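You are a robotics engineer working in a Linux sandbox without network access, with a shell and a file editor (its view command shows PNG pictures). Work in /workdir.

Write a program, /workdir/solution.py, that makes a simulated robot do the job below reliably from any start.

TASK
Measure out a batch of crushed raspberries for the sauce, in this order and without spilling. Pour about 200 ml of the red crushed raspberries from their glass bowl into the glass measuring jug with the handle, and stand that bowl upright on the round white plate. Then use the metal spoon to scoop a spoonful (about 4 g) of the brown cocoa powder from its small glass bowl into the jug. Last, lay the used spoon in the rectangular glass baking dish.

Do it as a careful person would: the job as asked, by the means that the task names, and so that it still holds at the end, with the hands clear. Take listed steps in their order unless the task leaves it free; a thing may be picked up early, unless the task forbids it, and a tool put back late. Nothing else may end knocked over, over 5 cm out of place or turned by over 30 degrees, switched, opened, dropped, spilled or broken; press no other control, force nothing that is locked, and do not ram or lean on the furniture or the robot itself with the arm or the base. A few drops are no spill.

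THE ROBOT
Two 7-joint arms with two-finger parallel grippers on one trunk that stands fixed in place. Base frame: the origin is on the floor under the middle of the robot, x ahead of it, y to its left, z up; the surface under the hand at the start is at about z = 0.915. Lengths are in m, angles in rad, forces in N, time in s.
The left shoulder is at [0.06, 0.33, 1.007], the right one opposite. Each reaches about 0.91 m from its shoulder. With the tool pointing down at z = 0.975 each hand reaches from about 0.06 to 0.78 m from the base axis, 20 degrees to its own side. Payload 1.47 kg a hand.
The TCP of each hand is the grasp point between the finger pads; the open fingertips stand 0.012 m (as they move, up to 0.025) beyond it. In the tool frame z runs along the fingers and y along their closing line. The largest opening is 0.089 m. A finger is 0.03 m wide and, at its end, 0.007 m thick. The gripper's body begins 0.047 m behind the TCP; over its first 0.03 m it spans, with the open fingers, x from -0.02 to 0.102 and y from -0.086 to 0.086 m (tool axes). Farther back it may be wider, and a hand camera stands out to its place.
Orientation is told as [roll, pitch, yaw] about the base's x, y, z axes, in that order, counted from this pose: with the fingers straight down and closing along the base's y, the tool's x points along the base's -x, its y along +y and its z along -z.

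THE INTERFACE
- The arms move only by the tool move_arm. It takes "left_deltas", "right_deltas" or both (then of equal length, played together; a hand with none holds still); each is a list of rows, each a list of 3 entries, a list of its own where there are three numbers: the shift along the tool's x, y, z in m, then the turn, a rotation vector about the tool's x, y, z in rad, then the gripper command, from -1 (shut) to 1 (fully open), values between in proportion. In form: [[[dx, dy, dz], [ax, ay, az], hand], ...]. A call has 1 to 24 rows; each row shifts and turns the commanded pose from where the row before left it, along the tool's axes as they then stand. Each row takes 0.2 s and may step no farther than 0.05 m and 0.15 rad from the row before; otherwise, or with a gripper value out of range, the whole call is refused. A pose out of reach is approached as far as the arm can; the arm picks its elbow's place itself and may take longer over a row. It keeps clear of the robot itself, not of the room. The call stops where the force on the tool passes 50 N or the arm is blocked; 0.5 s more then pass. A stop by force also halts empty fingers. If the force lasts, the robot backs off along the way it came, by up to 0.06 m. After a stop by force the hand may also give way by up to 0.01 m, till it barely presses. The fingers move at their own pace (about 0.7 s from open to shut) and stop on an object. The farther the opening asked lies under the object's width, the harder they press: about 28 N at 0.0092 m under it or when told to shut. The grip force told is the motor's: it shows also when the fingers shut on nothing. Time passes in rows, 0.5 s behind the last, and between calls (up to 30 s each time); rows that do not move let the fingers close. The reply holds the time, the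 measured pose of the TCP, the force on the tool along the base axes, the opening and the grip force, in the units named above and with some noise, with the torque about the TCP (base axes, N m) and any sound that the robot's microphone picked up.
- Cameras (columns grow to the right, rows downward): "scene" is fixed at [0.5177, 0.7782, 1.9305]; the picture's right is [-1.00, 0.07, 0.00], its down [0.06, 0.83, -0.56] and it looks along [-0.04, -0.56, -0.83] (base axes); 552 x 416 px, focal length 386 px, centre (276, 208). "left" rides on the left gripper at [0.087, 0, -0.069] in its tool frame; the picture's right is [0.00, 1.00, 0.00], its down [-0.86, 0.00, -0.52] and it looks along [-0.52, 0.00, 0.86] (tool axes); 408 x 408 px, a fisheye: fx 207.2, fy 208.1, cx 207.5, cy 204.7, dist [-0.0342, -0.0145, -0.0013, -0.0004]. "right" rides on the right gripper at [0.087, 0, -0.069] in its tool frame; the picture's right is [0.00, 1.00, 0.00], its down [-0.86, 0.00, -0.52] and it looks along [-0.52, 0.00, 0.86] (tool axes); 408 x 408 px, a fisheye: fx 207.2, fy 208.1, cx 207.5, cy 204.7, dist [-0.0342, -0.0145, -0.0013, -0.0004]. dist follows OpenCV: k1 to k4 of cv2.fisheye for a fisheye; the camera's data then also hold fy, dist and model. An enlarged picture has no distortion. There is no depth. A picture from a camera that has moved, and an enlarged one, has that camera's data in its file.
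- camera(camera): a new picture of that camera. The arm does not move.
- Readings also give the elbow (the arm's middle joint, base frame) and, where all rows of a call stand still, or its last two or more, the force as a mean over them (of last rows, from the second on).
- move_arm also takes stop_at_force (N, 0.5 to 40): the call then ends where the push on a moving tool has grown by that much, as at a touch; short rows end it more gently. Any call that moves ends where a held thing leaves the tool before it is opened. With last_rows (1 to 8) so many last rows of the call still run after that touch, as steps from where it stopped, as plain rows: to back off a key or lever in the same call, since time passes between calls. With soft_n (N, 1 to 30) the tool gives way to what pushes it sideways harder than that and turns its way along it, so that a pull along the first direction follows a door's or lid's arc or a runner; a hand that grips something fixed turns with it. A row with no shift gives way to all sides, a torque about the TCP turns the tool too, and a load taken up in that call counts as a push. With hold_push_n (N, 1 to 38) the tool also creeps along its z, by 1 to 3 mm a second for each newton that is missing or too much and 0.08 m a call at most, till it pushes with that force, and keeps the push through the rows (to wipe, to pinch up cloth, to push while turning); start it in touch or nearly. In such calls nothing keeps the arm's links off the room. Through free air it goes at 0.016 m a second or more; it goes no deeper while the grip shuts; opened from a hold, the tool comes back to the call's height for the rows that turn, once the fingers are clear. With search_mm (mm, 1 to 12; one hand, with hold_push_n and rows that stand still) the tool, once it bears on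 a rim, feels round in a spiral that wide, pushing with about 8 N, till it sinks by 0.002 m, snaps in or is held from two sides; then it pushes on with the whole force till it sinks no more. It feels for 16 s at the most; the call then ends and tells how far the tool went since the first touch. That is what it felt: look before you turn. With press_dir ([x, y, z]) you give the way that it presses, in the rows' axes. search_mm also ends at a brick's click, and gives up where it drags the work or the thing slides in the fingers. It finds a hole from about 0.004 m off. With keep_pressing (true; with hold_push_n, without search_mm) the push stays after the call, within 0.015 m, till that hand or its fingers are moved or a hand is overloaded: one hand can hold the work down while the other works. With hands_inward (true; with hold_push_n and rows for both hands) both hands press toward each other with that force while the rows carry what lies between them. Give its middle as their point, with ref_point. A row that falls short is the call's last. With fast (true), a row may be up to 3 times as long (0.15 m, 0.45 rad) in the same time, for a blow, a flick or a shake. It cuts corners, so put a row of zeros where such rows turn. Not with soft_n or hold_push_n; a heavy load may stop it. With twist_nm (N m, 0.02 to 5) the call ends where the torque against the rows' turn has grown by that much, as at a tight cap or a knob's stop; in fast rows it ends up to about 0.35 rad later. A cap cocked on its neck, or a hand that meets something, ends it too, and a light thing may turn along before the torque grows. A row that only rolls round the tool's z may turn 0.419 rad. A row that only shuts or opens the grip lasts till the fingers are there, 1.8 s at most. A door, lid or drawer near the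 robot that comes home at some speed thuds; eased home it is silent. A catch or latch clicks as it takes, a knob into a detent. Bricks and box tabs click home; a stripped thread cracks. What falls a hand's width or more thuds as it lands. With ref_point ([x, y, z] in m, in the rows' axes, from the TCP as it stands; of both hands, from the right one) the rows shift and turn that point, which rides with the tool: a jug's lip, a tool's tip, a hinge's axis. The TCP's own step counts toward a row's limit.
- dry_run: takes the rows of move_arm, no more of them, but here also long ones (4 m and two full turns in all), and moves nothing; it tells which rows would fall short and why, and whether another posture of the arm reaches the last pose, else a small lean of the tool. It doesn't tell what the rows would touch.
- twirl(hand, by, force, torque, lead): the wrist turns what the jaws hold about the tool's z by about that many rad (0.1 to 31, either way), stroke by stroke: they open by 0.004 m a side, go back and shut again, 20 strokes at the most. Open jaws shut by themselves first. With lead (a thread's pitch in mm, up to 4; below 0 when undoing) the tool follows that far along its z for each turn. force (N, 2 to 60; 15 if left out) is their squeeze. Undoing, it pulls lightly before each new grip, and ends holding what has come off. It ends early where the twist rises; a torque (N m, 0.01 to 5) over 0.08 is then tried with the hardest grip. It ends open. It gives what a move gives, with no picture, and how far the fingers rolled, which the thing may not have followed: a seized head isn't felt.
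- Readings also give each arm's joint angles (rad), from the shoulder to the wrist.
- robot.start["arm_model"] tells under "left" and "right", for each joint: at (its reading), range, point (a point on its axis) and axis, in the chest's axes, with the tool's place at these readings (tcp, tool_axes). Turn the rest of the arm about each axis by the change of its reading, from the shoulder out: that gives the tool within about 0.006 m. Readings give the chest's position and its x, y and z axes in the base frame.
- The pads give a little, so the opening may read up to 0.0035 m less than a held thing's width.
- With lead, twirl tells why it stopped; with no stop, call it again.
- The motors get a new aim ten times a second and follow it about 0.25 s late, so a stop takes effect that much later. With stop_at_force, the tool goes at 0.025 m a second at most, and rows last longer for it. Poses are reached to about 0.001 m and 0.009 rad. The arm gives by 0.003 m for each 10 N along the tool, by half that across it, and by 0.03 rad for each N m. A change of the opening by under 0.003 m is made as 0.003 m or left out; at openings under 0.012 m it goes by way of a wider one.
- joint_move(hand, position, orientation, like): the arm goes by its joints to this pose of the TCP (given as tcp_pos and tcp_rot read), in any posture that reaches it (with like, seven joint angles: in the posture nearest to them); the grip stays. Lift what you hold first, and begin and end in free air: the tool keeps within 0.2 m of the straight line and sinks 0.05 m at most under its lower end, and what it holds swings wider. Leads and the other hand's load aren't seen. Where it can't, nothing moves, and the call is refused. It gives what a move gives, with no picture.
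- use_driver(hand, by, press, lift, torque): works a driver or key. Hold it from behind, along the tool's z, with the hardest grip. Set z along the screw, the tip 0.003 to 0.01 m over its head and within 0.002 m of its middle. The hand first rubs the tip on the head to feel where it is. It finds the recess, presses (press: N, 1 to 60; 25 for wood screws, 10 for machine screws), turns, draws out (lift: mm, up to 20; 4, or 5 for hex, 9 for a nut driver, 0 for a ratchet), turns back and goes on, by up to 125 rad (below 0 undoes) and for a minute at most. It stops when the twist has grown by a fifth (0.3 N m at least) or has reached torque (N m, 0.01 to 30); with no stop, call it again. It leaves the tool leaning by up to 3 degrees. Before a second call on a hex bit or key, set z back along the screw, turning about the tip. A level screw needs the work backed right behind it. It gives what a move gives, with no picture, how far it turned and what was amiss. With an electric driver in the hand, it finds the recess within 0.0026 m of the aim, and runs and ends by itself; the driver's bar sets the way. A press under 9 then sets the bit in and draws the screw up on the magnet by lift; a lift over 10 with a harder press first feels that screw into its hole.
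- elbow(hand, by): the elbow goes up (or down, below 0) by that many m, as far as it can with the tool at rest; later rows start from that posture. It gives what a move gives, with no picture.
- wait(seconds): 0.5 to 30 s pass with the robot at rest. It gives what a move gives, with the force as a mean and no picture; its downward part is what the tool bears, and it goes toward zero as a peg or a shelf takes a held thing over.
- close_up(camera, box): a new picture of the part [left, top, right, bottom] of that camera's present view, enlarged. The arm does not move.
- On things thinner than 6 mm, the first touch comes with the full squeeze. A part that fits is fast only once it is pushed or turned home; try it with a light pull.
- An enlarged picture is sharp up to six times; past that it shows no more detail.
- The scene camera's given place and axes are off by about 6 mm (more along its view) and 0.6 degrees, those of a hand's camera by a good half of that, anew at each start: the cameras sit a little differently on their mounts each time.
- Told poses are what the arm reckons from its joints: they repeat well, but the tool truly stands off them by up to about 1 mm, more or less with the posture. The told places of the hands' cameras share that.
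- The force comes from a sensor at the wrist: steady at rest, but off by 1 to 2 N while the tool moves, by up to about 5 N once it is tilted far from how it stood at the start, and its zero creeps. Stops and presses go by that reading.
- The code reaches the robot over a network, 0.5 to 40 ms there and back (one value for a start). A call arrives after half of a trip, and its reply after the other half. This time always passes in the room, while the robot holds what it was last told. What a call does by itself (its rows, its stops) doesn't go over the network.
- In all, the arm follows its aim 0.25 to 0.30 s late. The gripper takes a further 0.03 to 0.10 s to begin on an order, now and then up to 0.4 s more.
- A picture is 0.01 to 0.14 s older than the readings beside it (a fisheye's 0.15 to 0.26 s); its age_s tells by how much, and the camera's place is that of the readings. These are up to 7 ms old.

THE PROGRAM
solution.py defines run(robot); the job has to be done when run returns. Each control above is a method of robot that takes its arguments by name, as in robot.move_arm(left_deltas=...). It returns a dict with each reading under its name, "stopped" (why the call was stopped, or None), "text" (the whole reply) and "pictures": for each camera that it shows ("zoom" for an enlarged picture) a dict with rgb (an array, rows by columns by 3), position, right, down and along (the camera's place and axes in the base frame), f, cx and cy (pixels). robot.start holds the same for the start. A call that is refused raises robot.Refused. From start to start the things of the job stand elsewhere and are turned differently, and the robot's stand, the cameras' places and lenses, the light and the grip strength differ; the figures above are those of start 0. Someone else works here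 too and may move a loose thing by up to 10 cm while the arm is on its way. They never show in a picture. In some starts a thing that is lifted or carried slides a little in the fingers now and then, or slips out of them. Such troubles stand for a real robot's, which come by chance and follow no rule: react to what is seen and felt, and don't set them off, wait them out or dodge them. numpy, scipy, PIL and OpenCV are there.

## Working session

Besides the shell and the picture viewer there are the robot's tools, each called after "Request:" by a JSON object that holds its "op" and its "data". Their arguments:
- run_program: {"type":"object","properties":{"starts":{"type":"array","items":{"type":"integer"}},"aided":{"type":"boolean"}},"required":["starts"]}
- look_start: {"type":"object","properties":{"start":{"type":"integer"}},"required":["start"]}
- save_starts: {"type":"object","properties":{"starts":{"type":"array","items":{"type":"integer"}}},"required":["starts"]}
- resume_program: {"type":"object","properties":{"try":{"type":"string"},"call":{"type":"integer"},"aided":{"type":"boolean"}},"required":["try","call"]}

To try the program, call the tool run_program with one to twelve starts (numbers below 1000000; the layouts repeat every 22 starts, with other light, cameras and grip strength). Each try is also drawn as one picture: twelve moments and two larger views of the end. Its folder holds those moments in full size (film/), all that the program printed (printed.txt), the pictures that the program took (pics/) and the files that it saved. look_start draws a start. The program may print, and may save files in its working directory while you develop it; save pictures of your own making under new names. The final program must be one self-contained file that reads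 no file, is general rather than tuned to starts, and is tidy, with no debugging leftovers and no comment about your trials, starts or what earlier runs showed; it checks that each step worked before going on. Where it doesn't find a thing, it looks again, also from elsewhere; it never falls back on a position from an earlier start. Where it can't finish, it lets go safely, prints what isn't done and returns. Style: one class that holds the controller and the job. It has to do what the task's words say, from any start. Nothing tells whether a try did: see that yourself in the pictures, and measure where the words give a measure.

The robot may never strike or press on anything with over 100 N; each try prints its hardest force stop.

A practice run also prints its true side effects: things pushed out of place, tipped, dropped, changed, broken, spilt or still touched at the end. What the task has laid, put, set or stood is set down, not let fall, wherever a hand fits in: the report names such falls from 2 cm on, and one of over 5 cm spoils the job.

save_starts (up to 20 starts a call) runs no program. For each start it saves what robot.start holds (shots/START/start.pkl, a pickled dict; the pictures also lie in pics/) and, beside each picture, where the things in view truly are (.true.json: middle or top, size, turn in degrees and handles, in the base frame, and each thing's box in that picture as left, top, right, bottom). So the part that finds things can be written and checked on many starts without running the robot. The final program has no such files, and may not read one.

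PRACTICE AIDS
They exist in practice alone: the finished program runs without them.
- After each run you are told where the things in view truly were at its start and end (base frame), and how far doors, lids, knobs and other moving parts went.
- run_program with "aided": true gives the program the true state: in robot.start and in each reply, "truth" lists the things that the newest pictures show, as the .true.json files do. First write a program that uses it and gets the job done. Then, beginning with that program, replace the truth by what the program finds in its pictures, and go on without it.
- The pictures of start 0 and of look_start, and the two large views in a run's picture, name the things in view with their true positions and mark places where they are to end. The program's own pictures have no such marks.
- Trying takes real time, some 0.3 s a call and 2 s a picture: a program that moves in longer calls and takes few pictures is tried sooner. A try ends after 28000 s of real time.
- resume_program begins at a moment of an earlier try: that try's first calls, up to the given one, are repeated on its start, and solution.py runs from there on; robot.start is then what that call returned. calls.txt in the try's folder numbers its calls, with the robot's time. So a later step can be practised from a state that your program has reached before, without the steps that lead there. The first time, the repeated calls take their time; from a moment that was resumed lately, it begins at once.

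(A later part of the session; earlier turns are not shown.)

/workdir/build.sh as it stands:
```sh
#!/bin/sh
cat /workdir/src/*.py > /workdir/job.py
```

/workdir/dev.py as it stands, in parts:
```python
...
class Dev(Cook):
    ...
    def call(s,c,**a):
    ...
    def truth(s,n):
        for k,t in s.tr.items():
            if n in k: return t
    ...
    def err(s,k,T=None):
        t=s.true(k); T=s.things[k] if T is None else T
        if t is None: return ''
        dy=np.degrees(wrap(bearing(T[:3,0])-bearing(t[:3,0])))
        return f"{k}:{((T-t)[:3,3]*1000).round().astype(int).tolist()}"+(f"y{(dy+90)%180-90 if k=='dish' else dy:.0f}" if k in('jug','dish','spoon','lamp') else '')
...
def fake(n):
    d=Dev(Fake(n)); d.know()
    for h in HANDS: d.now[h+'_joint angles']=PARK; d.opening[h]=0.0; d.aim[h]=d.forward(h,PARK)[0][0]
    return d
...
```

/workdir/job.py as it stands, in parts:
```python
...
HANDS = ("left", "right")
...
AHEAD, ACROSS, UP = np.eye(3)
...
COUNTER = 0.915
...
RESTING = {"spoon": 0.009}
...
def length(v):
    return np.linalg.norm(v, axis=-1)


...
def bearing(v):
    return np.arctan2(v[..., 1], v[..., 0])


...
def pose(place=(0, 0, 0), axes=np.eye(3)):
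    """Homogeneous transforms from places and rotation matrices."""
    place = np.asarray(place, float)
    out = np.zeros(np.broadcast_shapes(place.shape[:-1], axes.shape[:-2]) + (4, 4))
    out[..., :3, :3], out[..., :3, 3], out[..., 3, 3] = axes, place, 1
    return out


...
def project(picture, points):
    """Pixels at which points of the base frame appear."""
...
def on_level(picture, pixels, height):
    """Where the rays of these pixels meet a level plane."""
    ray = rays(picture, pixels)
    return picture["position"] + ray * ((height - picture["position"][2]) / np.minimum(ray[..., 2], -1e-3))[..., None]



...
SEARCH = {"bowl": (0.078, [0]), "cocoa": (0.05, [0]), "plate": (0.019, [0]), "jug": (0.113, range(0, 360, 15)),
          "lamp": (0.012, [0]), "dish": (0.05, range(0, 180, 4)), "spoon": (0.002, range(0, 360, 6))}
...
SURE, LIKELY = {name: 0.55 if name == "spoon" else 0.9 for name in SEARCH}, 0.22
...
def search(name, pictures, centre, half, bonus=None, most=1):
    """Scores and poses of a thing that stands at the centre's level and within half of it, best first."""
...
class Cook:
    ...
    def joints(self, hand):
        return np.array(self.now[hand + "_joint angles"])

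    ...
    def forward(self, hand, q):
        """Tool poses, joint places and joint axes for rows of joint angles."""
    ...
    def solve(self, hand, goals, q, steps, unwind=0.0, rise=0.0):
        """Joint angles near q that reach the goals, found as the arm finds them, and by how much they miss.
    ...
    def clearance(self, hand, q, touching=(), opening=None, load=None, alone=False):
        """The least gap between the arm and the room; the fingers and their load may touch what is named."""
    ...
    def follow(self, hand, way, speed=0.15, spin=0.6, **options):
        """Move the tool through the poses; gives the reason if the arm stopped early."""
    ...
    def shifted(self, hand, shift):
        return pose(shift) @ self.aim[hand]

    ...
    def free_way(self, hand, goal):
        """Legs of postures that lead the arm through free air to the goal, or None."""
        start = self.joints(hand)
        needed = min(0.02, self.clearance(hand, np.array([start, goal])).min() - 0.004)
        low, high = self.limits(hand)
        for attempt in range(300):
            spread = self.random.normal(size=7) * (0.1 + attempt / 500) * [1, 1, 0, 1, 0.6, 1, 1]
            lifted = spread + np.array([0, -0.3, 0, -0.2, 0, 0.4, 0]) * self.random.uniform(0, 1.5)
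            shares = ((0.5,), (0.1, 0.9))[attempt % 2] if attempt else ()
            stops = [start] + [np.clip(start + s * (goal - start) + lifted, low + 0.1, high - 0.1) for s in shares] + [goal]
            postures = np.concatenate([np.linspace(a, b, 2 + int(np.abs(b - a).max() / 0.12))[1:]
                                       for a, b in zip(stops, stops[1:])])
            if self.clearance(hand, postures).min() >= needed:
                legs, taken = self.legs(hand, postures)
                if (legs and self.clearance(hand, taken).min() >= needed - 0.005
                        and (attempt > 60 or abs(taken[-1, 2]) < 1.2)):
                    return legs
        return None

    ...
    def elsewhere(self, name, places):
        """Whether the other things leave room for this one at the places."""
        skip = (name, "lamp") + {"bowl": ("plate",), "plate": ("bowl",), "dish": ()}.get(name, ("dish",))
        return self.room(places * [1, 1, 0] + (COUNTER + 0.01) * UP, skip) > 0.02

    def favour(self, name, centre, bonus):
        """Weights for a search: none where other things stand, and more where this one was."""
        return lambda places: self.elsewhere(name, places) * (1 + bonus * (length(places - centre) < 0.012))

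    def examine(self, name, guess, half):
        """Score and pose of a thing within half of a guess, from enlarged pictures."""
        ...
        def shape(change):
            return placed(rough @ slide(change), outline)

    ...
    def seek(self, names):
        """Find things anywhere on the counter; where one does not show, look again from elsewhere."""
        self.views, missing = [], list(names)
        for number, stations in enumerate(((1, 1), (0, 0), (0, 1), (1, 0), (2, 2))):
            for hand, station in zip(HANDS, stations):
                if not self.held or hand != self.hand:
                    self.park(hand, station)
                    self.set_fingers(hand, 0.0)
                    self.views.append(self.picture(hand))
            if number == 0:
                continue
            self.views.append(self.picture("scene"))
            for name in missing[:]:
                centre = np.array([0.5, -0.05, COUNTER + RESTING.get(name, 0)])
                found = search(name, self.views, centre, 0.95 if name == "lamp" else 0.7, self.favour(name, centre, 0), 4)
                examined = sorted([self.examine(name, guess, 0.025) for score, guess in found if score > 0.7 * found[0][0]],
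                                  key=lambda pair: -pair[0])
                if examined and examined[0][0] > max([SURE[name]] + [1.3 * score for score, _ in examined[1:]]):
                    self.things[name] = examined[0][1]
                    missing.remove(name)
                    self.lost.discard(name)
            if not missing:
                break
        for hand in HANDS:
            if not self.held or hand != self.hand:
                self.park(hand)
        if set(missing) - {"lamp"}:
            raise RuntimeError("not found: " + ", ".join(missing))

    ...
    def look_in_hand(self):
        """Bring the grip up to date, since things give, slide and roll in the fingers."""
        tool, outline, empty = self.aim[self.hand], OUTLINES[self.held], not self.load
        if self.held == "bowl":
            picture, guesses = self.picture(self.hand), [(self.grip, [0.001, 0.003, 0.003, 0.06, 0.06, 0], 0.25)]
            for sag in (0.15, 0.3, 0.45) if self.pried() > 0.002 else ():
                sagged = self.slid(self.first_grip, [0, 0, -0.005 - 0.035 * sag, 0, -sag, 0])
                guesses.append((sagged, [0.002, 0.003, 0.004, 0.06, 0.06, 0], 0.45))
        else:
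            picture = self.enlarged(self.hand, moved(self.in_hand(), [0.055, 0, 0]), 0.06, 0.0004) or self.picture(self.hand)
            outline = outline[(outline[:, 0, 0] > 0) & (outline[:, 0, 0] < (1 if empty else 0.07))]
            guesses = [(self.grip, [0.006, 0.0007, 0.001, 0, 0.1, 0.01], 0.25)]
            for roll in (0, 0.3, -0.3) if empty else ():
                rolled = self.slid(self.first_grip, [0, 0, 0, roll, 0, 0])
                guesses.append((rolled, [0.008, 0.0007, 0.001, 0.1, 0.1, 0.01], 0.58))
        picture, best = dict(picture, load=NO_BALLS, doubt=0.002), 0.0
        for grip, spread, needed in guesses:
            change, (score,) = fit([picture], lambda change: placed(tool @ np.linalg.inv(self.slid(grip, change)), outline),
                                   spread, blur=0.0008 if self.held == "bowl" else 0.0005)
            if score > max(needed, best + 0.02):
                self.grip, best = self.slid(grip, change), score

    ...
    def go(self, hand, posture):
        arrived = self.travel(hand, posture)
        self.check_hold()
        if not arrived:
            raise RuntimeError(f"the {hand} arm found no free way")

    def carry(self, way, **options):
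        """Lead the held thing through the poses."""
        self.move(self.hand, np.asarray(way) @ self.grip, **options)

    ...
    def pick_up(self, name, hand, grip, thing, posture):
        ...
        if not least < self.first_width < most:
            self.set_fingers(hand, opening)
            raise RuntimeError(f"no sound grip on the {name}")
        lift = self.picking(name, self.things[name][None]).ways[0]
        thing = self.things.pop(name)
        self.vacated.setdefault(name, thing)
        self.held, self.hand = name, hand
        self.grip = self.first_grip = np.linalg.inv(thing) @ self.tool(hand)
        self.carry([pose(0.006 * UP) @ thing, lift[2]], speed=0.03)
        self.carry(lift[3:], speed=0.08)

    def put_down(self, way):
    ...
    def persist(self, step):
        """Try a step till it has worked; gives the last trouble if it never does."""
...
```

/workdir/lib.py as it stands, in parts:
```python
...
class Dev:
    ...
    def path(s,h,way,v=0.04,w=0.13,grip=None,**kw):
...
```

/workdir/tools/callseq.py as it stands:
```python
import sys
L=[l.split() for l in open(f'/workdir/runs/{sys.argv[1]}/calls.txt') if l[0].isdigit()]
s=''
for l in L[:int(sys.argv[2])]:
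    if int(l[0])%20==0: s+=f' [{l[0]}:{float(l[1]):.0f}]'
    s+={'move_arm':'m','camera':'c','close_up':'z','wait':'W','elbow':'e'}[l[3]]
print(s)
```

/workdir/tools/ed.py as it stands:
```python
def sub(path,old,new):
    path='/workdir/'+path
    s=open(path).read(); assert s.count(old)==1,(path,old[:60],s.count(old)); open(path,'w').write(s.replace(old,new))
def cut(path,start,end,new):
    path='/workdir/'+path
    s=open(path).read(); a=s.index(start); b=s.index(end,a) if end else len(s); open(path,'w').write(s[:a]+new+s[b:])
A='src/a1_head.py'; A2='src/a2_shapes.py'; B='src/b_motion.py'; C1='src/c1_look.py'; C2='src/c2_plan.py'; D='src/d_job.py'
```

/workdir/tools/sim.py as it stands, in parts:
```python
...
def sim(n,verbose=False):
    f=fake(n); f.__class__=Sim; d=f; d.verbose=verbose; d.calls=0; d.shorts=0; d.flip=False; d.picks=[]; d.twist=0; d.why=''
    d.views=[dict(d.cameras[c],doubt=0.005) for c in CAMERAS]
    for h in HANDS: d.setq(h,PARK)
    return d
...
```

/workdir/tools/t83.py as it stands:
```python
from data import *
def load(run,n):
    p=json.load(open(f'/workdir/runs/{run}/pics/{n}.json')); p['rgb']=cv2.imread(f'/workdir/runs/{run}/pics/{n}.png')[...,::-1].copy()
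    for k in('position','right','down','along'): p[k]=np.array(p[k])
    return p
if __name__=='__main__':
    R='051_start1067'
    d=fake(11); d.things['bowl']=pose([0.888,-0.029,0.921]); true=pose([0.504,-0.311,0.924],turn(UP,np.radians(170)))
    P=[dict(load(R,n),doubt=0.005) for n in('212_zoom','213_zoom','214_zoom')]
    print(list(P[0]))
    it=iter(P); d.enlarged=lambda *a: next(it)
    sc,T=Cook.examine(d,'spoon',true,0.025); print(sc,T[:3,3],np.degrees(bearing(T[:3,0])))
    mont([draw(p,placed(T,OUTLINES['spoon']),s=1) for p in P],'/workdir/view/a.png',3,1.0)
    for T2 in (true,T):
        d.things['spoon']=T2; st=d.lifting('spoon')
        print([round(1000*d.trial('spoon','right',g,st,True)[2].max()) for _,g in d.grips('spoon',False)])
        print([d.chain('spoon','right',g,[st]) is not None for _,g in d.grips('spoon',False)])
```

View /workdir/view/a.png

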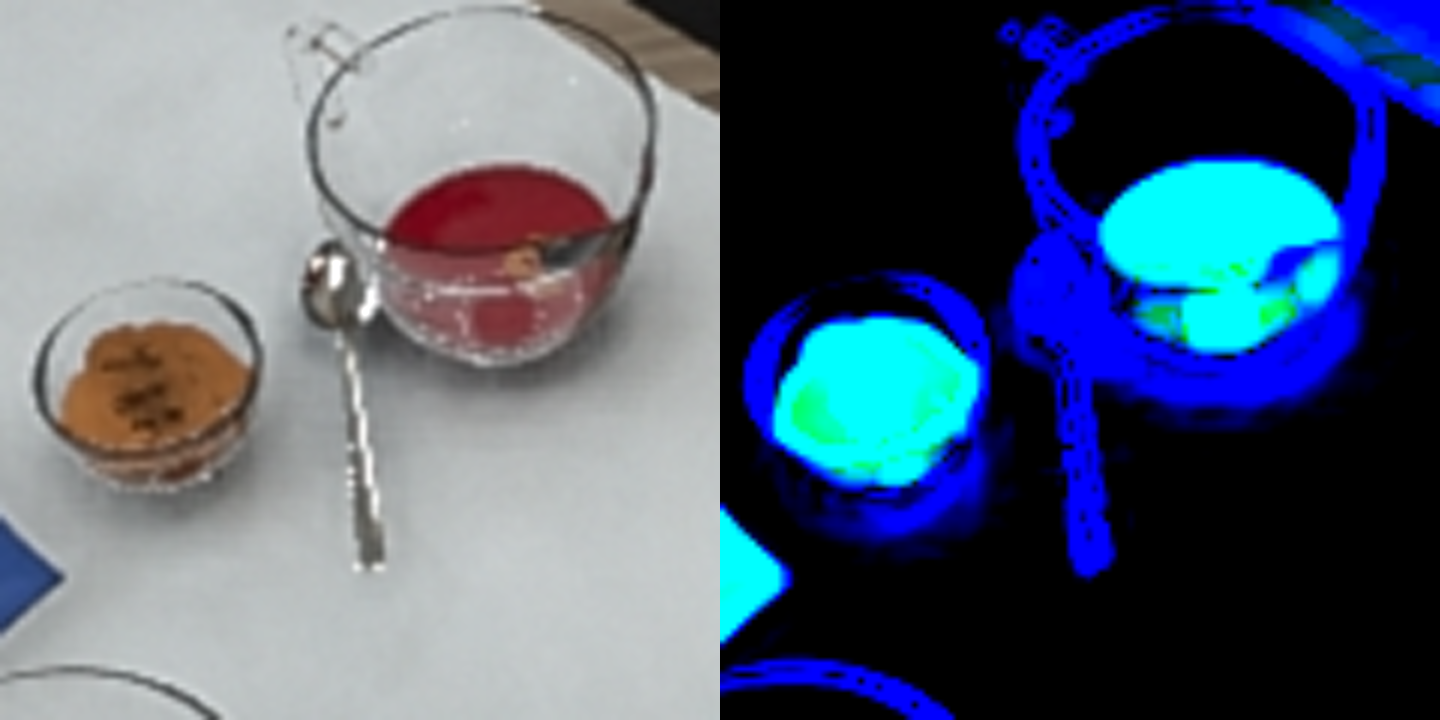

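```bash
cd /workdir; python tools/callseq.py 056_start1102 100; awk '$1>=48 && $1<=68' runs/056_start1102/calls.txt | tr '\n' ';'; echo; ls runs | grep -E '^04[1-4]'; for r in runs/042*; do echo $r; cat $r/solution.py | head -60; cat $r/printed.txt | head -60; done; cat old/spoon_dev.py
```

```text
mmemcmmemcmemememcm [20:35]ememcczzzzzzzzzzzzzz [40:45]zzzzzzzzcccmmccmcmmm [60:70]mmWmemememcmememcmem [80:107]ememcmemememcczzzccc [100:131]m
48 52.0 s camera;49 52.1 s camera;50 52.1 s camera;51 60.3 s move_arm;52 61.0 s move_arm;53 61.0 s camera;54 61.1 s camera;55 62.1 s move_arm;56 62.1 s camera;57 62.9 s move_arm;58 65.4 s move_arm;59 67.6 s move_arm;60 69.6 s move_arm;61 72.0 s move_arm;62 73.0 s wait;63 77.6 s move_arm;64 78.5 s elbow;65 82.7 s move_arm;66 84.2 s elbow;67 85.3 s move_arm;68 87.2 s elbow;
041_start1023
042_start1023
043_start1023
044_start1023
runs/042_start1023
import sys; sys.path.insert(0,'/workdir')
from dev import *
def run(robot):
    d=Dev(robot); h='right'
    def show(tag):
        d.call('camera',camera='right'); t=d.truth('empty glass')
        print(tag,d.now['clock'],d.now['right_tcp_pos'],d.now['right_force'],d.now['right_torque'],d.now['right_gripper_width'],d.now['right_gripper_force'],t['centre'],t['tilt'],t['foot_top_z'])
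    d.opening[h]=0.0
    show('start')
    for dz in (0.006,0.009,0.01,0.01,0.02,0.02,0.02,0.02,0.025,0,0,0):
        st=d.follow(h,[d.shifted(h,dz*UP)],speed=0.03 if dz<0.01 else 0.08); show(dz)
        if st: print(st); break
start 66.4 [0.5051, 0.0817, 0.9776] [-1.9, -1.6, 0.2] [0.12, 0.53, -0.04] 0.0043 26.2 [0.584, 0.06, 0.955] 1 [0.914, 0.996]
0.006 67.3 [0.5048, 0.0819, 0.9805] [-0.2, 0.0, -8.1] [0.2, 0.64, 0.02] 0.0043 27.4 [0.584, 0.061, 0.957] 0 [0.917, 0.998]
0.009 68.3 [0.5047, 0.0826, 0.9936] [-0.2, -0.5, -8.6] [0.27, 0.64, 0.05] 0.0043 26.7 [0.584, 0.061, 0.972] 1 [0.93, 1.014]
0.01 69.1 [0.5038, 0.0815, 1.0021] [-0.3, -0.4, -8.6] [0.23, 0.66, 0.05] 0.0043 26.5 [0.583, 0.06, 0.981] 1 [0.939, 1.023]
0.01 70.0 [0.5044, 0.0821, 1.0129] [0.0, -0.2, -8.1] [0.22, 0.68, 0.02] 0.0043 26.3 [0.584, 0.061, 0.991] 2 [0.949, 1.033]
0.02 70.9 [0.5037, 0.0828, 1.0331] [0.3, -0.2, -8.4] [0.22, 0.72, 0.02] 0.0043 26.6 [0.584, 0.062, 1.012] 2 [0.97, 1.054]
0.02 72.4 [0.504, 0.0823, 1.0544] [0.1, 0.0, -7.3] [0.23, 0.59, 0.03] 0.0124 28.1 [0.57, 0.058, 0.984] 22 [0.905, 1.062]
0.02 74.1 [0.5041, 0.0827, 1.0738] [-0.4, -0.1, -8.1] [0.24, 0.57, 0.03] 0.0127 28.5 [0.572, 0.059, 1.004] 22 [0.926, 1.081]
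0.02 75.1 [0.5033, 0.0819, 1.0937] [0.2, -0.2, -8.1] [0.23, 0.64, 0.02] 0.0127 27.7 [0.571, 0.058, 1.024] 22 [0.946, 1.101]
0.025 76.0 [0.5032, 0.0826, 1.118] [-0.4, 0.0, -8.3] [0.21, 0.61, 0.01] 0.0124 27.5 [0.571, 0.058, 1.048] 22 [0.97, 1.126]
0 76.8 [0.5034, 0.0824, 1.1184] [-0.1, -0.1, -7.9] [0.24, 0.63, 0.03] 0.0124 28.1 [0.571, 0.058, 1.049] 22 [0.971, 1.126]
0 77.6 [0.5034, 0.0823, 1.1184] [0.0, -0.1, -8.1] [0.23, 0.63, 0.02] 0.0124 27.8 [0.571, 0.058, 1.049] 22 [0.971, 1.126]
0 78.3 [0.5034, 0.0823, 1.1184] [-0.2, 0.0, -8.1] [0.23, 0.61, 0.03] 0.0124 27.9 [0.571, 0.058, 1.049] 22 [0.971, 1.126]
import sys; sys.path.insert(0,'/workdir')
from dev import *
def run(robot): go(robot,job)
def job(d):
    d.know()
    for h in HANDS: d.park(h,1); d.views.append(d.picture(h))
    for h in HANDS: d.park(h)
    d.know(); d.doubt['scene']=0.004
    d.look_round=lambda: None
    print(d.persist(d.scoop),d.load)
```

```bash
cd /workdir; cat > solution.py <<'E'
import sys; sys.path.insert(0,'/workdir')
from dev import *
def run(robot):
    d=Dev(robot); h=min(HANDS,key=lambda h:d.now[h+'_tcp_pos'][2])
    def show(tag):
        d.call('camera',camera=h); t=d.truth('empty glass')
        print(tag,d.now['clock'],d.now[h+'_tcp_pos'],d.now[h+'_force'],d.now[h+'_torque'],d.now[h+'_gripper_width'],d.now[h+'_gripper_force'],t['centre'],t['tilt'],t['foot_top_z'])
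    d.opening[h]=0.0
    show('start')
    for dz in (0.01,0.01,0.01,0.01,0.015,0.015,0.015,0.02,0.02,0,0,0):
        st=d.follow(h,[d.shifted(h,dz*UP)],speed=0.05); show(dz)
        if st: print(st); break
E
```

```text
(no output)
```

Request:
{"op": "resume_program", "data": {"try": "056_start1102", "call": 60, "aided": true}}

```text
start 1102: the program ran to its end; ended at 80 s after 28 calls; force stops 0; side effects: spilled 10 ml or g; spare bowl is still touched; something was spilt; picture: runs/057_start1102/film.png
truly, at the start (base frame, m): empty glass bowl middle [0.308, 0.099, 0.955], turned 15.0 degrees; glass measuring jug middle [0.38, -0.127, 0.972], turned 90.0 degrees; side plate middle [0.746, 0.011, 0.925], turned 175.0 degrees; spoon middle [0.492, -0.349, 0.924], turned 58.0 degrees; small bowl of cocoa middle [0.532, -0.118, 0.94], turned -100.0 degrees; glass baking dish middle [0.561, 0.39, 0.941], turned 174.0 degrees
truly, at the end (base frame, m): empty glass bowl middle [0.329, 0.108, 1.027], turned 12.0 degrees; glass measuring jug middle [0.38, -0.127, 0.972], turned 90.0 degrees; side plate middle [0.746, 0.011, 0.925], turned 175.0 degrees; spoon middle [0.492, -0.349, 0.924], turned 58.0 degrees; small bowl of cocoa middle [0.532, -0.118, 0.94], turned -100.0 degrees; glass baking dish middle [0.561, 0.39, 0.941], turned 174.0 degrees; rechargeable work lamp middle [0.675, -0.464, 1.146], turned 90.0 degrees
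start 69.6 [0.3844, 0.1221, 0.991] [-0.2, -0.2, -7.7] [0.22, -0.68, -0.01] 0.008 27.4 [0.305, 0.102, 0.968] 0 [0.928, 1.008]
0.01 70.7 [0.3837, 0.123, 1.0013] [-0.6, -0.3, -7.7] [0.24, -0.68, -0.03] 0.008 28.0 [0.304, 0.102, 0.979] 1 [0.938, 1.02]
0.01 71.4 [0.3849, 0.1228, 1.0113] [-0.2, 0.0, -8.0] [0.18, -0.7, 0.0] 0.008 28.2 [0.305, 0.102, 0.989] 0 [0.948, 1.03]
0.01 72.2 [0.3844, 0.1229, 1.0213] [-0.1, -0.5, -7.7] [0.26, -0.69, -0.03] 0.008 28.0 [0.305, 0.102, 0.999] 0 [0.958, 1.04]
0.01 73.0 [0.3842, 0.1225, 1.0317] [-0.3, -0.6, -7.7] [0.26, -0.72, -0.03] 0.008 27.7 [0.305, 0.102, 1.009] 0 [0.969, 1.05]
0.015 74.0 [0.3842, 0.1226, 1.0464] [-0.2, -0.3, -7.7] [0.21, -0.69, -0.01] 0.008 28.0 [0.305, 0.102, 1.024] 0 [0.983, 1.065]
0.015 74.9 [0.3844, 0.1226, 1.0612] [-0.1, -0.6, -7.7] [0.27, -0.69, -0.03] 0.008 27.9 [0.305, 0.102, 1.039] 0 [0.998, 1.08]
0.015 75.9 [0.3848, 0.1233, 1.0758] [-2.3, -1.4, -13.0] [0.36, -1.14, -0.06] 0.0221 11.0 [0.319, 0.108, 1.016] 25 [0.94, 1.093]
0.02 77.1 [0.3846, 0.123, 1.0965] [-0.3, -0.1, -6.7] [0.19, -0.54, -0.02] 0.0168 27.8 [0.329, 0.108, 1.008] 34 [0.924, 1.092]
0.02 78.0 [0.3848, 0.1229, 1.116] [-0.2, -0.7, -7.8] [0.25, -0.57, -0.04] 0.0168 27.8 [0.329, 0.108, 1.027] 34 [0.943, 1.111]
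0 78.8 [0.3846, 0.1228, 1.116] [-0.3, -0.5, -7.7] [0.22, -0.58, -0.02] 0.0168 28.3 [0.329, 0.108, 1.027] 34 [0.943, 1.111]
0 79.6 [0.3846, 0.1228, 1.116] [-0.3, -0.7, -7.6] [0.25, -0.59, -0.03] 0.0168 27.4 [0.329, 0.108, 1.027] 34 [0.943, 1.111]
0 80.3 [0.3846, 0.1228, 1.116] [-0.4, -0.5, -7.6] [0.22, -0.59, -0.02] 0.0168 27.7 [0.329, 0.108, 1.027] 34 [0.943, 1.111]
```

```bash
cd /workdir; cp job.py solution.py; cd tools; cat > t93.py <<'E'
from t83 import *
from multiprocessing import Pool
def prep(R,f):
    p=load(R,f); p['doubt']=0.004 if p['position'][2]>1.6 else 0.005; p['opening']=0 if p.get('model')=='fisheye' else None
    return p
def one(a):
    R,lay,name,true,first,last=a
    d=fake(lay); d.things.pop(name)
    if name=='spoon': d.things['bowl']=d.things['plate']@pose([0,0,0.006])
    fs=sorted((os.path.basename(f)[:-4] for f in glob.glob(f'/workdir/runs/{R}/pics/*.png')),key=lambda f:int(f.split('_')[0]))
    fs=[f for f in fs if first<=int(f.split('_')[0])<=last]
    out=[]; group=[]; prev=None
    for f in fs:
        n=int(f.split('_')[0]); p=prep(R,f)
        if 'scene' in f: group=[]; continue
        group.append((f,p))
        if p['position'][2]>1.6:
            c=on_level(p,np.array(p['rgb'].shape[1::-1])/2,COUNTER+SEARCH[name][0]); c[2]=COUNTER+RESTING.get(name,0)
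            P=[q for _,q in group[-3:]]
            s,T=search(name,P,c,0.03,d.favour(name,c,0))[0]
            out.append(f"{R} {[g for g,_ in group[-3:]]} {s:.2f} off {1000*length(T[:2,3]-true):.0f}"); group=[]
    if name=='spoon':
        for f in fs:
            p=prep(R,f); c=np.r_[true,0.924]; u=project(p,c)
            if (u>20).all() and (u<np.array(p['rgb'].shape[1::-1])-20).all():
                s,T=search(name,[p],c,0.02)[0]; out.append(f'true place {f} {p["position"].round(2)} {s:.2f} {np.degrees(bearing(T[:3,0])):.0f}')
    return out
if __name__=='__main__':
    with Pool(2) as p:
        for r in p.imap(one,[('056_start1104',4,'dish',np.array([0.45,0.55]),69,216),('056_start1111',11,'spoon',np.array([0.628,-0.15]),318,395)]): print(*r,sep='\n',flush=True)
E
time python t93.py; cat sim.py
```

```text
056_start1104 ['070_left', '071_zoom'] 0.52 off 40
056_start1104 ['072_zoom', '073_right', '074_zoom'] 0.00 off 582
056_start1104 ['093_zoom', '095_zoom', '096_zoom'] 0.85 off 26
056_start1104 ['108_zoom', '110_right', '111_zoom'] 0.58 off 40
056_start1104 ['157_left', '158_zoom', '159_zoom'] 0.56 off 24
056_start1104 ['162_zoom', '163_zoom', '164_zoom'] 0.00 off 582
056_start1104 ['177_left', '178_zoom'] 0.51 off 40
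056_start1104 ['179_zoom', '180_right', '181_zoom'] 0.00 off 582
056_start1104 ['199_zoom', '200_zoom', '201_zoom'] 0.82 off 26
056_start1104 ['214_zoom', '215_right', '216_zoom'] 0.57 off 40
056_start1111 ['319_zoom', '320_zoom', '321_zoom'] 0.12 off 617
056_start1111 ['322_zoom', '323_zoom', '324_zoom'] 0.14 off 544
056_start1111 ['325_zoom', '326_zoom', '327_zoom'] 0.04 off 486
056_start1111 ['328_zoom', '329_zoom', '330_zoom'] 0.08 off 274
056_start1111 ['340_zoom', '341_right', '342_zoom'] 0.07 off 274
056_start1111 ['343_zoom', '344_zoom', '345_zoom'] 0.00 off 306
056_start1111 ['362_zoom', '363_zoom', '364_zoom'] 0.03 off 735
056_start1111 ['365_left', '366_zoom', '367_zoom'] 0.00 off 299
056_start1111 ['368_zoom', '369_zoom', '370_zoom'] 0.09 off 617
056_start1111 ['371_zoom', '372_zoom', '373_zoom'] 0.13 off 545
056_start1111 ['383_zoom', '384_right', '385_zoom'] 0.14 off 643
056_start1111 ['386_left', '387_zoom', '388_zoom'] 0.00 off 505
056_start1111 ['389_zoom', '390_zoom'] 0.00 off 470
056_start1111 ['391_left', '392_zoom', '393_zoom'] 0.00 off 500
true place 318_scene [1.13 0.56 1.94] 0.11 -126
true place 332_left [0.31 0.49 1.42] 0.00 0
true place 338_right [ 0.3  -0.35  1.42] 0.00 0
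true place 339_scene [1.13 0.56 1.94] 0.11 -126
true place 341_right [ 0.3  -0.35  1.42] 0.00 0
true place 360_right [ 0.31 -0.49  1.42] 0.08 -126
true place 361_scene [1.13 0.56 1.94] 0.11 -126
true place 382_scene [1.13 0.56 1.94] 0.12 -126
"""Kinematic stand-in: runs the job with perfect vision and my own arm model."""
from data import *
import time
class Sim(Dev):
    verbose=False
    def debug(s,*a):
        if s.verbose: print(*a)
    def setq(s,h,q):
        T=s.forward(h,q)[0][0]; s.now[h+'_joint angles']=q; s.now[h+'_tcp_pos']=T[:3,3]; s.now[h+'_tcp_rot']=Rotation.from_matrix(T[:3,:3]@TOOL_DOWN.T).as_euler('xyz')
    def call(s,c,**a):
        s.calls+=1; s.now['stopped']=None
        if c=='elbow': h=a['hand']; s.setq(h,s.solve(h,s.tool(h)[None],s.joints(h)[None],30,rise=4)[0][0])
        return s.now
    def follow(s,h,way,speed=0.15,spin=0.6,**o):
        rows=s.rows(h,way,speed,spin); s.calls+=1+len(rows)//24; s.now['clock']+=0.2*len(rows)+0.5
        q=s.joints(h)[None]; stop=None
        if o.get('stop_at_force')==3: rows=rows[:max(1,int(len(rows)*(0.375 if s.held else 0.43)))]; stop='touch'
        for _,g in rows:
            q,miss=s.solve(h,g[None],q,4)
            if miss[0]>0.012: stop='the arm fell short'; s.debug('SHORT',h); s.shorts+=1; break
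            s.aim[h]=g
        s.setq(h,q[0]); s.twist=max(s.twist,abs(q[0,2]))
        s.now[h+'_gripper_width']=max(s.opening[h],0.008)
        return stop
    def look(s,n): return True
    def look_round(s): pass
    def look_in_hand(s): pass
    def contents(s,n,c): return [348.] if n=='bowl' else []
    def spoonful(s): s.flip+=1; return 4.0*(s.flip%3>0)
    def bring(s,t,*a):
        r=super().bring(t,*a)
        if t=='jug' and s.held=='spoon': s.picks.append(f'tip{r//24}')
        return r
    def true3(s,k): return ''
    def seek(s,n): pass
    def pick_up(s,name,hand,grip,*a): s.picks.append(f"{name[0]}{hand[0].upper()}"); super().pick_up(name,hand,grip,*a)
def sim(n,verbose=False):
    f=fake(n); f.__class__=Sim; d=f; d.verbose=verbose; d.calls=0; d.shorts=0; d.flip=False; d.picks=[]; d.twist=0; d.why=''
    d.views=[dict(d.cameras[c],doubt=0.005) for c in CAMERAS]
    for h in HANDS: d.setq(h,PARK)
    return d
if __name__=='__main__':
    v='-v' in sys.argv
    for n in [int(a) for a in sys.argv[1:] if a!='-v']:
        d=sim(n,v); t=time.process_time(); res=[]
        for step in (d.pour,d.stand_bowl,d.add_cocoa,d.lay_spoon):
            r=d.persist(step)
            if r: res.append((step.__name__,r)); break
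        print(n,' '.join(d.picks),res,d.why,f"calls {d.calls} clock {d.now['clock']:.0f} shorts {d.shorts} twist {d.twist:.1f} cpu {time.process_time()-t:.0f}",flush=True)
real	0m5.704s
user	0m8.628s
sys	0m0.275s
```

```bash
cd /workdir/tools; cat > simh.py <<'E'
from sim import *
from multiprocessing import Pool
class H(Sim):
    def travel(s,hand,goal):
        s.top=0; t=time.process_time(); r=super().travel(hand,goal)
        if s.held and hand==s.hand: s.tops.append((int(100*(s.top-COUNTER)),round(time.process_time()-t,1)))
        return r
    def follow(s,h,way,speed=0.15,spin=0.6,**o):
        s.top=max(getattr(s,'top',0),np.array(way)[:,2,3].max()); return super().follow(h,way,speed,spin,**o)
def one(n):
    d=sim(n); d.__class__=H; d.tops=[]; t=time.process_time(); res=[]
    for step in (d.pour,d.stand_bowl,d.add_cocoa,d.lay_spoon):
        r=d.persist(step)
        if r: res.append((step.__name__,r)); break
    return f"{n} {' '.join(d.picks)} {res} {d.why} {d.tops} clock {d.now['clock']:.0f} shorts {d.shorts} twist {d.twist:.1f} cpu {time.process_time()-t:.0f}"
if __name__=='__main__':
    with Pool(2) as p:
        for r in p.imap(one,[int(a) for a in sys.argv[1:]]): print(r,flush=True)
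E
time OMP_NUM_THREADS=1 python simh.py 0 1 2 3 4 5 6 7 8 9 10 11 12 13 14 15 16 17 18 19 20
```

```text
0 bL sR sL tip0 []  [(10, 0.1), (34, 0.1), (36, 0.1)] clock 144 shorts 0 twist 1.2 cpu 17
1 bL sR sR tip0 []  [(9, 0.1), (34, 0.1), (16, 0.1)] clock 141 shorts 0 twist 0.9 cpu 9
2 bL sR tip1 []  [(22, 0.1), (16, 0.1)] clock 105 shorts 0 twist 1.3 cpu 9
3 bL sR sR tip0 sL []  [(10, 0.0), (17, 0.1), (17, 0.1), (35, 0.1)] clock 166 shorts 0 twist 1.1 cpu 19
4 bL sR sL tip0 []  [(9, 0.1), (40, 0.1), (40, 0.1)] clock 146 shorts 0 twist 1.0 cpu 16
5 bR sR tip0 []  [(24, 0.1), (31, 0.2)] clock 124 shorts 0 twist 1.2 cpu 7
6 bR bR sR sR tip0 []  [(9, 0.0), (33, 0.2), (26, 0.1)] clock 180 shorts 0 twist 1.0 cpu 14
7 bR bL sR sR tip1 []  [(9, 0.0), (31, 0.2), (16, 0.1)] clock 182 shorts 0 twist 1.0 cpu 17
8 bR sR tip0 []  [(23, 0.1), (29, 0.1)] clock 120 shorts 0 twist 1.0 cpu 7
9 bL sR tip0 []  [(24, 0.1), (31, 0.1)] clock 111 shorts 0 twist 1.3 cpu 6
10 bR sR sR tip0 []  [(9, 0.0), (36, 0.1), (42, 0.1)] clock 144 shorts 0 twist 0.9 cpu 11
11 bR bR sR sR tip0 []  [(35, 0.1), (36, 0.1), (27, 0.1)] clock 186 shorts 0 twist 1.1 cpu 13
12 bL sR tip0 []  [(23, 0.1), (18, 0.1)] clock 106 shorts 0 twist 1.6 cpu 8
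13 bL sR sR tip0 []  [(18, 0.1), (32, 0.1), (31, 0.1)] clock 146 shorts 0 twist 1.1 cpu 11
14 bR bL sR tip0 []  [(41, 0.1), (46, 0.1)] clock 144 shorts 0 twist 1.0 cpu 10
15 bL sR sL tip0 []  [(39, 0.1), (22, 0.2), (34, 0.1)] clock 145 shorts 0 twist 1.1 cpu 15
16 bL bL sR sL tip2 []  [(13, 0.1), (17, 0.1), (26, 0.1)] clock 177 shorts 0 twist 1.2 cpu 19
17 bR sR sR tip0 []  [(10, 0.0), (39, 0.2), (31, 0.1)] clock 149 shorts 0 twist 0.9 cpu 10
18 bL sR tip0 []  [(17, 0.1), (24, 0.1)] clock 115 shorts 0 twist 1.2 cpu 7
19 bR bL sR tip0 []  [(42, 0.1), (28, 0.1)] clock 146 shorts 0 twist 1.2 cpu 11
20 bR sR tip0 []  [(25, 0.1), (33, 0.1)] clock 119 shorts 0 twist 0.8 cpu 8
real	2m6.323s
user	4m4.497s
sys	0m2.333s
```

```bash
cd /workdir/tools; cat > p70.py <<'E'
from ed import *
sub(B,'''        """Legs of postures that lead the arm through free air to the goal, or None."""
        start = self.joints(hand)
''','''        """Legs of postures that lead the arm through free air to the goal, or None; a load is kept low."""
        start = self.joints(hand)
        ceiling = self.forward(hand, np.array([start, goal]))[0][:, 2, 3].max()
''')
sub(B,'''                                       for a, b in zip(stops, stops[1:])])
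''','''                                       for a, b in zip(stops, stops[1:])])
            if self.held and hand == self.hand:
                tools = self.forward(hand, postures)[0]
                tools[:, 2, 3] = np.minimum(tools[:, 2, 3], ceiling + 0.002 * attempt)
                postures = self.solve(hand, tools, postures, 6)[0]
''')
sub(C1,'''                examined = sorted([self.examine(name, guess, 0.025) for score, guess in found if score > 0.7 * found[0][0]],
                                  key=lambda pair: -pair[0])
                if examined and examined[0][0] > max([SURE[name]] + [1.3 * score for score, _ in examined[1:]]):
                    self.things[name] = examined[0][1]
''','''                examined = [self.examine(name, guess, 0.035) for score, guess in found if score >= 0.7 * found[0][0]]
                if name in self.things:
                    examined.append(self.examine(name, self.things[name], 0.15))
                score, best = max(examined, key=lambda pair: pair[0])
                rivals = [1.3 * rival for rival, thing in examined if length((thing - best)[:3, 3]) > 0.05]
                if score > max([SURE[name] * 0.8 ** (number - 1)] + rivals):
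                    self.things[name] = best
''')
sub(C1,"(COUNTER + 0.01) * UP, skip) > 0.02","(COUNTER + 0.01) * UP, skip) > 0.008")
E
python p70.py; cd ..; ./build.sh; cd tools; time OMP_NUM_THREADS=1 python simh.py 0 1 2 3 4 5 6 7 8 9 10 11 12 13 14 15 16 17 18 19 20
```

```text
0 bL sR sL tip0 []  [(9, 0.1), (17, 0.1), (16, 0.1)] clock 142 shorts 0 twist 1.2 cpu 16
1 bL sR sR tip0 []  [(9, 0.1), (20, 0.2), (16, 0.1)] clock 142 shorts 0 twist 0.9 cpu 9
2 bL sR tip1 []  [(17, 0.1), (16, 0.1)] clock 106 shorts 0 twist 1.3 cpu 9
3 bL sR sR tip0 sL []  [(9, 0.0), (17, 0.1), (16, 0.1), (11, 0.1)] clock 164 shorts 0 twist 1.1 cpu 18
4 bL sR sL tip0 []  [(9, 0.1), (18, 0.1), (16, 0.1)] clock 142 shorts 0 twist 1.0 cpu 15
5 bR sR tip0 []  [(17, 0.1), (17, 0.2)] clock 123 shorts 0 twist 1.1 cpu 6
6 bR bR sR sR tip0 []  [(9, 0.0), (20, 0.3), (16, 0.2)] clock 180 shorts 0 twist 1.0 cpu 13
7 bR bL sR sR tip1 []  [(9, 0.1), (22, 0.4), (16, 0.1)] clock 184 shorts 0 twist 1.0 cpu 17
8 bR sR tip0 []  [(17, 0.1), (18, 0.3)] clock 125 shorts 0 twist 1.0 cpu 7
9 bL sR tip0 []  [(17, 0.1), (17, 0.2)] clock 111 shorts 0 twist 1.3 cpu 6
10 bR sR sR tip0 []  [(9, 0.0), (17, 0.1), (16, 0.1)] clock 139 shorts 0 twist 0.9 cpu 11
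11 bR bR sR sR tip0 []  [(11, 0.1), (29, 0.5), (16, 0.2)] clock 183 shorts 0 twist 1.1 cpu 15
12 bL sR tip0 []  [(17, 0.1), (16, 0.1)] clock 106 shorts 0 twist 1.1 cpu 9
13 bL sR sR tip0 []  [(16, 0.3), (18, 0.1), (16, 0.1)] clock 146 shorts 0 twist 1.1 cpu 12
14 bR bL sR tip0 []  [(20, 0.2), (16, 0.1)] clock 141 shorts 0 twist 1.0 cpu 11
15 bL sR sL tip0 []  [(17, 0.4), (17, 0.2), (16, 0.1)] clock 145 shorts 0 twist 1.1 cpu 16
16 bL bL sR sL tip2 []  [(9, 0.2), (17, 0.1), (16, 0.1)] clock 177 shorts 0 twist 1.2 cpu 20
17 bR sR sR tip0 []  [(9, 0.0), (18, 0.2), (21, 0.3)] clock 147 shorts 0 twist 2.0 cpu 10
18 bL sR tip0 []  [(17, 0.1), (16, 0.1)] clock 114 shorts 0 twist 1.2 cpu 7
19 bR bL sR tip0 []  [(18, 0.1), (16, 0.1)] clock 144 shorts 0 twist 1.2 cpu 11
20 bR sR tip0 []  [(17, 0.1), (17, 0.1)] clock 117 shorts 0 twist 0.8 cpu 8
real	2m7.116s
user	4m4.526s
sys	0m2.403s
```

```bash
cd /workdir/tools; cat > p71.py <<'E'
from ed import *
sub(B,"(attempt > 60 or abs(taken[-1, 2]) < 1.2)","(attempt > 120 or abs(taken[-1, 2]) < 1.2)")
sub(B,'''        ceiling = self.forward(hand, np.array([start, goal]))[0][:, 2, 3].max()
''','''        ceiling = self.forward(hand, np.array([start, goal]))[0][:, 2, 3].max() + 0.01
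''')
sub(B,'''                postures = self.solve(hand, tools, postures, 6)[0]
''','''                postures = self.solve(hand, tools, postures, 6)[0]
                if attempt < 200 and (self.clearance(hand, postures)[2:-3] < 0.025).any():
                    continue
''')
E
cat > simh.py <<'E'
from sim import *
from multiprocessing import Pool
class H(Sim):
    def travel(s,hand,goal):
        s.top=0; t=time.process_time(); r=super().travel(hand,goal)
        if s.held and hand==s.hand: s.tops.append((int(100*(s.top-COUNTER)),round(time.process_time()-t,1),s.cl))
        return r
    def free_way(s,hand,goal):
        legs=super().free_way(hand,goal)
        if legs and s.held and hand==s.hand:
            c=(1000*s.clearance(hand,np.concatenate(legs))).astype(int); s.cl=f'{c[0]}/{c[2:-3].min() if len(c)>5 else 99}/{c[-1]}'
        return legs
    def follow(s,h,way,speed=0.15,spin=0.6,**o):
        s.top=max(getattr(s,'top',0),np.array(way)[:,2,3].max()); return super().follow(h,way,speed,spin,**o)
def one(n):
    d=sim(n); d.__class__=H; d.tops=[]; t=time.process_time(); res=[]
    for step in (d.pour,d.stand_bowl,d.add_cocoa,d.lay_spoon):
        r=d.persist(step)
        if r: res.append((step.__name__,r)); break
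    return f"{n} {' '.join(d.picks)} {res} {d.why} {d.tops} clock {d.now['clock']:.0f} shorts {d.shorts} twist {d.twist:.1f} cpu {time.process_time()-t:.0f}"
if __name__=='__main__':
    with Pool(2) as p:
        for r in p.imap(one,[int(a) for a in sys.argv[1:]]): print(r,flush=True)
E
python p71.py; cd ..; ./build.sh; cd tools; time OMP_NUM_THREADS=1 python simh.py 0 1 2 3 4 5 6 7 8 9 10 11 12 13 14 15 16 17 18 19 20
```

```text
0 bL sR sL tip0 []  [(10, 0.1, '59/55/50'), (18, 0.1, '90/48/28'), (17, 0.1, '28/25/56')] clock 141 shorts 0 twist 1.2 cpu 15
1 bL sR sR tip0 []  [(9, 0.1, '61/47/66'), (21, 0.2, '62/34/28'), (17, 0.1, '27/29/32')] clock 142 shorts 0 twist 0.9 cpu 9
2 bL sR tip1 []  [(18, 0.1, '91/27/28'), (18, 0.2, '43/35/19')] clock 108 shorts 0 twist 1.3 cpu 8
3 bL sR sR tip0 sL []  [(10, 0.0, '72/99/65'), (17, 0.1, '41/31/28'), (17, 0.1, '29/27/32'), (11, 0.1, '31/27/56')] clock 165 shorts 0 twist 1.1 cpu 17
4 bL sR sL tip0 []  [(9, 0.1, '64/29/30'), (19, 0.1, '32/36/28'), (17, 0.1, '29/32/56')] clock 142 shorts 0 twist 1.0 cpu 14
5 bR sR tip0 []  [(18, 0.1, '74/65/28'), (21, 0.5, '27/33/56')] clock 125 shorts 0 twist 1.1 cpu 7
6 bR bR sR sR tip0 []  [(9, 0.0, '63/99/66'), (21, 0.3, '54/31/28'), (17, 0.2, '28/35/24')] clock 180 shorts 0 twist 1.0 cpu 13
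7 bR bL sR sR tip1 []  [(9, 0.1, '65/62/47'), (23, 0.3, '48/42/28'), (16, 0.1, '17/56/52')] clock 185 shorts 0 twist 1.0 cpu 16
8 bR sR tip0 []  [(18, 0.1, '84/66/28'), (20, 0.3, '32/27/42')] clock 120 shorts 0 twist 1.0 cpu 7
9 bL sR tip0 []  [(18, 0.1, '95/30/28'), (18, 0.2, '36/25/44')] clock 111 shorts 0 twist 1.3 cpu 6
10 bR sR sR tip0 []  [(9, 0.0, '55/99/66'), (17, 0.1, '71/45/28'), (17, 0.1, '27/30/56')] clock 139 shorts 0 twist 0.9 cpu 10
11 bR bR sR sR tip0 []  [(12, 0.1, '54/48/47'), (23, 0.2, '20/28/28'), (19, 0.2, '19/26/7')] clock 183 shorts 0 twist 1.1 cpu 13
12 bL sR tip0 []  [(18, 0.1, '95/36/28'), (18, 0.3, '43/35/8')] clock 108 shorts 0 twist 1.1 cpu 8
13 bL sR sR tip0 []  [(17, 0.3, '79/25/66'), (18, 0.1, '65/30/28'), (18, 0.1, '35/31/32')] clock 149 shorts 0 twist 1.1 cpu 11
14 bR bL sR tip0 []  [(21, 0.2, '91/38/28'), (17, 0.1, '26/31/22')] clock 141 shorts 0 twist 1.0 cpu 10
15 bL sR sL tip0 []  [(21, 0.4, '79/54/55'), (18, 0.2, '74/27/28'), (17, 0.1, '25/44/56')] clock 145 shorts 0 twist 1.1 cpu 15
16 bL bL sR sL tip2 []  [(10, 0.1, '49/30/28'), (17, 0.1, '57/37/28'), (17, 0.1, '27/39/53')] clock 177 shorts 0 twist 1.2 cpu 17
17 bR sR sR tip0 []  [(10, 0.0, '31/99/50'), (19, 0.2, '65/44/28'), (17, 0.1, '29/25/41')] clock 146 shorts 0 twist 0.9 cpu 9
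18 bL sR tip0 []  [(18, 0.1, '87/46/28'), (18, 0.2, '20/33/31')] clock 117 shorts 0 twist 1.4 cpu 6
19 bR bL sR tip0 []  [(19, 0.1, '103/38/28'), (18, 0.1, '35/35/5')] clock 143 shorts 0 twist 1.2 cpu 10
20 bR sR tip0 []  [(18, 0.1, '91/69/28'), (18, 0.1, '34/39/12')] clock 117 shorts 0 twist 0.8 cpu 7
real	1m56.722s
user	3m48.602s
sys	0m1.898s
```

```bash
cd /workdir/tools; cat > p72.py <<'E'
from ed import *
sub(D,'''        self.carry([pose(0.006 * UP) @ thing, lift[2]], speed=0.03)
        self.carry(lift[3:], speed=0.08)
''','''        self.carry([pose(0.006 * UP) @ thing, *lift[2:]], speed=0.035)
''')
sub(C1,"for sag in (0.15, 0.3, 0.45) if","for sag in (0.15, 0.3, 0.45, 0.6) if")
E
python p72.py; cd ..; ./build.sh; grep -n "def free_way" -A32 job.py; grep -n "def seek" -A34 job.py; cat > solution.py <<'E'
import sys; sys.path.insert(0,'/workdir')
from dev import *
def run(robot): go(robot,job)
def job(d):
    d.WALL=900
    print(d.persist(d.survey),[d.err(k) for k in d.things])
    print(d.persist(d.add_cocoa),d.cocoa)
    print(d.persist(d.lay_spoon))
E
```

```text
716:    def free_way(self, hand, goal):
717-        """Legs of postures that lead the arm through free air to the goal, or None; a load is kept low."""
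718-        start = self.joints(hand)
719-        ceiling = self.forward(hand, np.array([start, goal]))[0][:, 2, 3].max() + 0.01
720-        needed = min(0.02, self.clearance(hand, np.array([start, goal])).min() - 0.004)
721-        low, high = self.limits(hand)
722-        for attempt in range(300):
723-            spread = self.random.normal(size=7) * (0.1 + attempt / 500) * [1, 1, 0, 1, 0.6, 1, 1]
724-            lifted = spread + np.array([0, -0.3, 0, -0.2, 0, 0.4, 0]) * self.random.uniform(0, 1.5)
725-            shares = ((0.5,), (0.1, 0.9))[attempt % 2] if attempt else ()
726-            stops = [start] + [np.clip(start + s * (goal - start) + lifted, low + 0.1, high - 0.1) for s in shares] + [goal]
727-            postures = np.concatenate([np.linspace(a, b, 2 + int(np.abs(b - a).max() / 0.12))[1:]
728-                                       for a, b in zip(stops, stops[1:])])
729-            if self.held and hand == self.hand:
730-                tools = self.forward(hand, postures)[0]
731-                tools[:, 2, 3] = np.minimum(tools[:, 2, 3], ceiling + 0.002 * attempt)
732-                postures = self.solve(hand, tools, postures, 6)[0]
733-                if attempt < 200 and (self.clearance(hand, postures)[2:-3] < 0.025).any():
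734-                    continue
735-            if self.clearance(hand, postures).min() >= needed:
736-                legs, taken = self.legs(hand, postures)
737-                if (legs and self.clearance(hand, taken).min() >= needed - 0.005
738-                        and (attempt > 120 or abs(taken[-1, 2]) < 1.2)):
739-                    return legs
740-        return None
741-
742-    def travel(self, hand, goal):
743-        """Go to a posture along a checked way; tells whether the arm got there."""
744-        legs = self.free_way(hand, goal)
745-        for leg in legs or ():
746-            if self.follow(hand, self.forward(hand, leg)[0], speed=0.24, spin=0.72):
747-                return False
748-            self.raise_elbow(hand)
837:    def seek(self, names):
838-        """Find things anywhere on the counter; where one does not show, look again from elsewhere."""
839-        self.views, missing = [], list(names)
840-        for number, stations in enumerate(((1, 1), (0, 0), (0, 1), (1, 0), (2, 2))):
841-            for hand, station in zip(HANDS, stations):
842-                if not self.held or hand != self.hand:
843-                    self.park(hand, station)
844-                    self.set_fingers(hand, 0.0)
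845-                    self.views.append(self.picture(hand))
846-            if number == 0:
847-                continue
848-            self.views.append(self.picture("scene"))
849-            for name in missing[:]:
850-                centre = np.array([0.5, -0.05, COUNTER + RESTING.get(name, 0)])
851-                found = search(name, self.views, centre, 0.95 if name == "lamp" else 0.7, self.favour(name, centre, 0), 4)
852-                examined = [self.examine(name, guess, 0.035) for score, guess in found if score >= 0.7 * found[0][0]]
853-                if name in self.things:
854-                    examined.append(self.examine(name, self.things[name], 0.15))
855-                score, best = max(examined, key=lambda pair: pair[0])
856-                rivals = [1.3 * rival for rival, thing in examined if length((thing - best)[:3, 3]) > 0.05]
857-                if score > max([SURE[name] * 0.8 ** (number - 1)] + rivals):
858-                    self.things[name] = best
859-                    missing.remove(name)
860-                    self.lost.discard(name)
861-            if not missing:
862-                break
863-        for hand in HANDS:
864-            if not self.held or hand != self.hand:
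865-                self.park(hand)
866-        if set(missing) - {"lamp"}:
867-            raise RuntimeError("not found: " + ", ".join(missing))
868-
869-    def survey(self):
870-        """Find all the things, and how the scene camera sits."""
871-        self.seek([name for name in SEARCH if name not in self.things])
```

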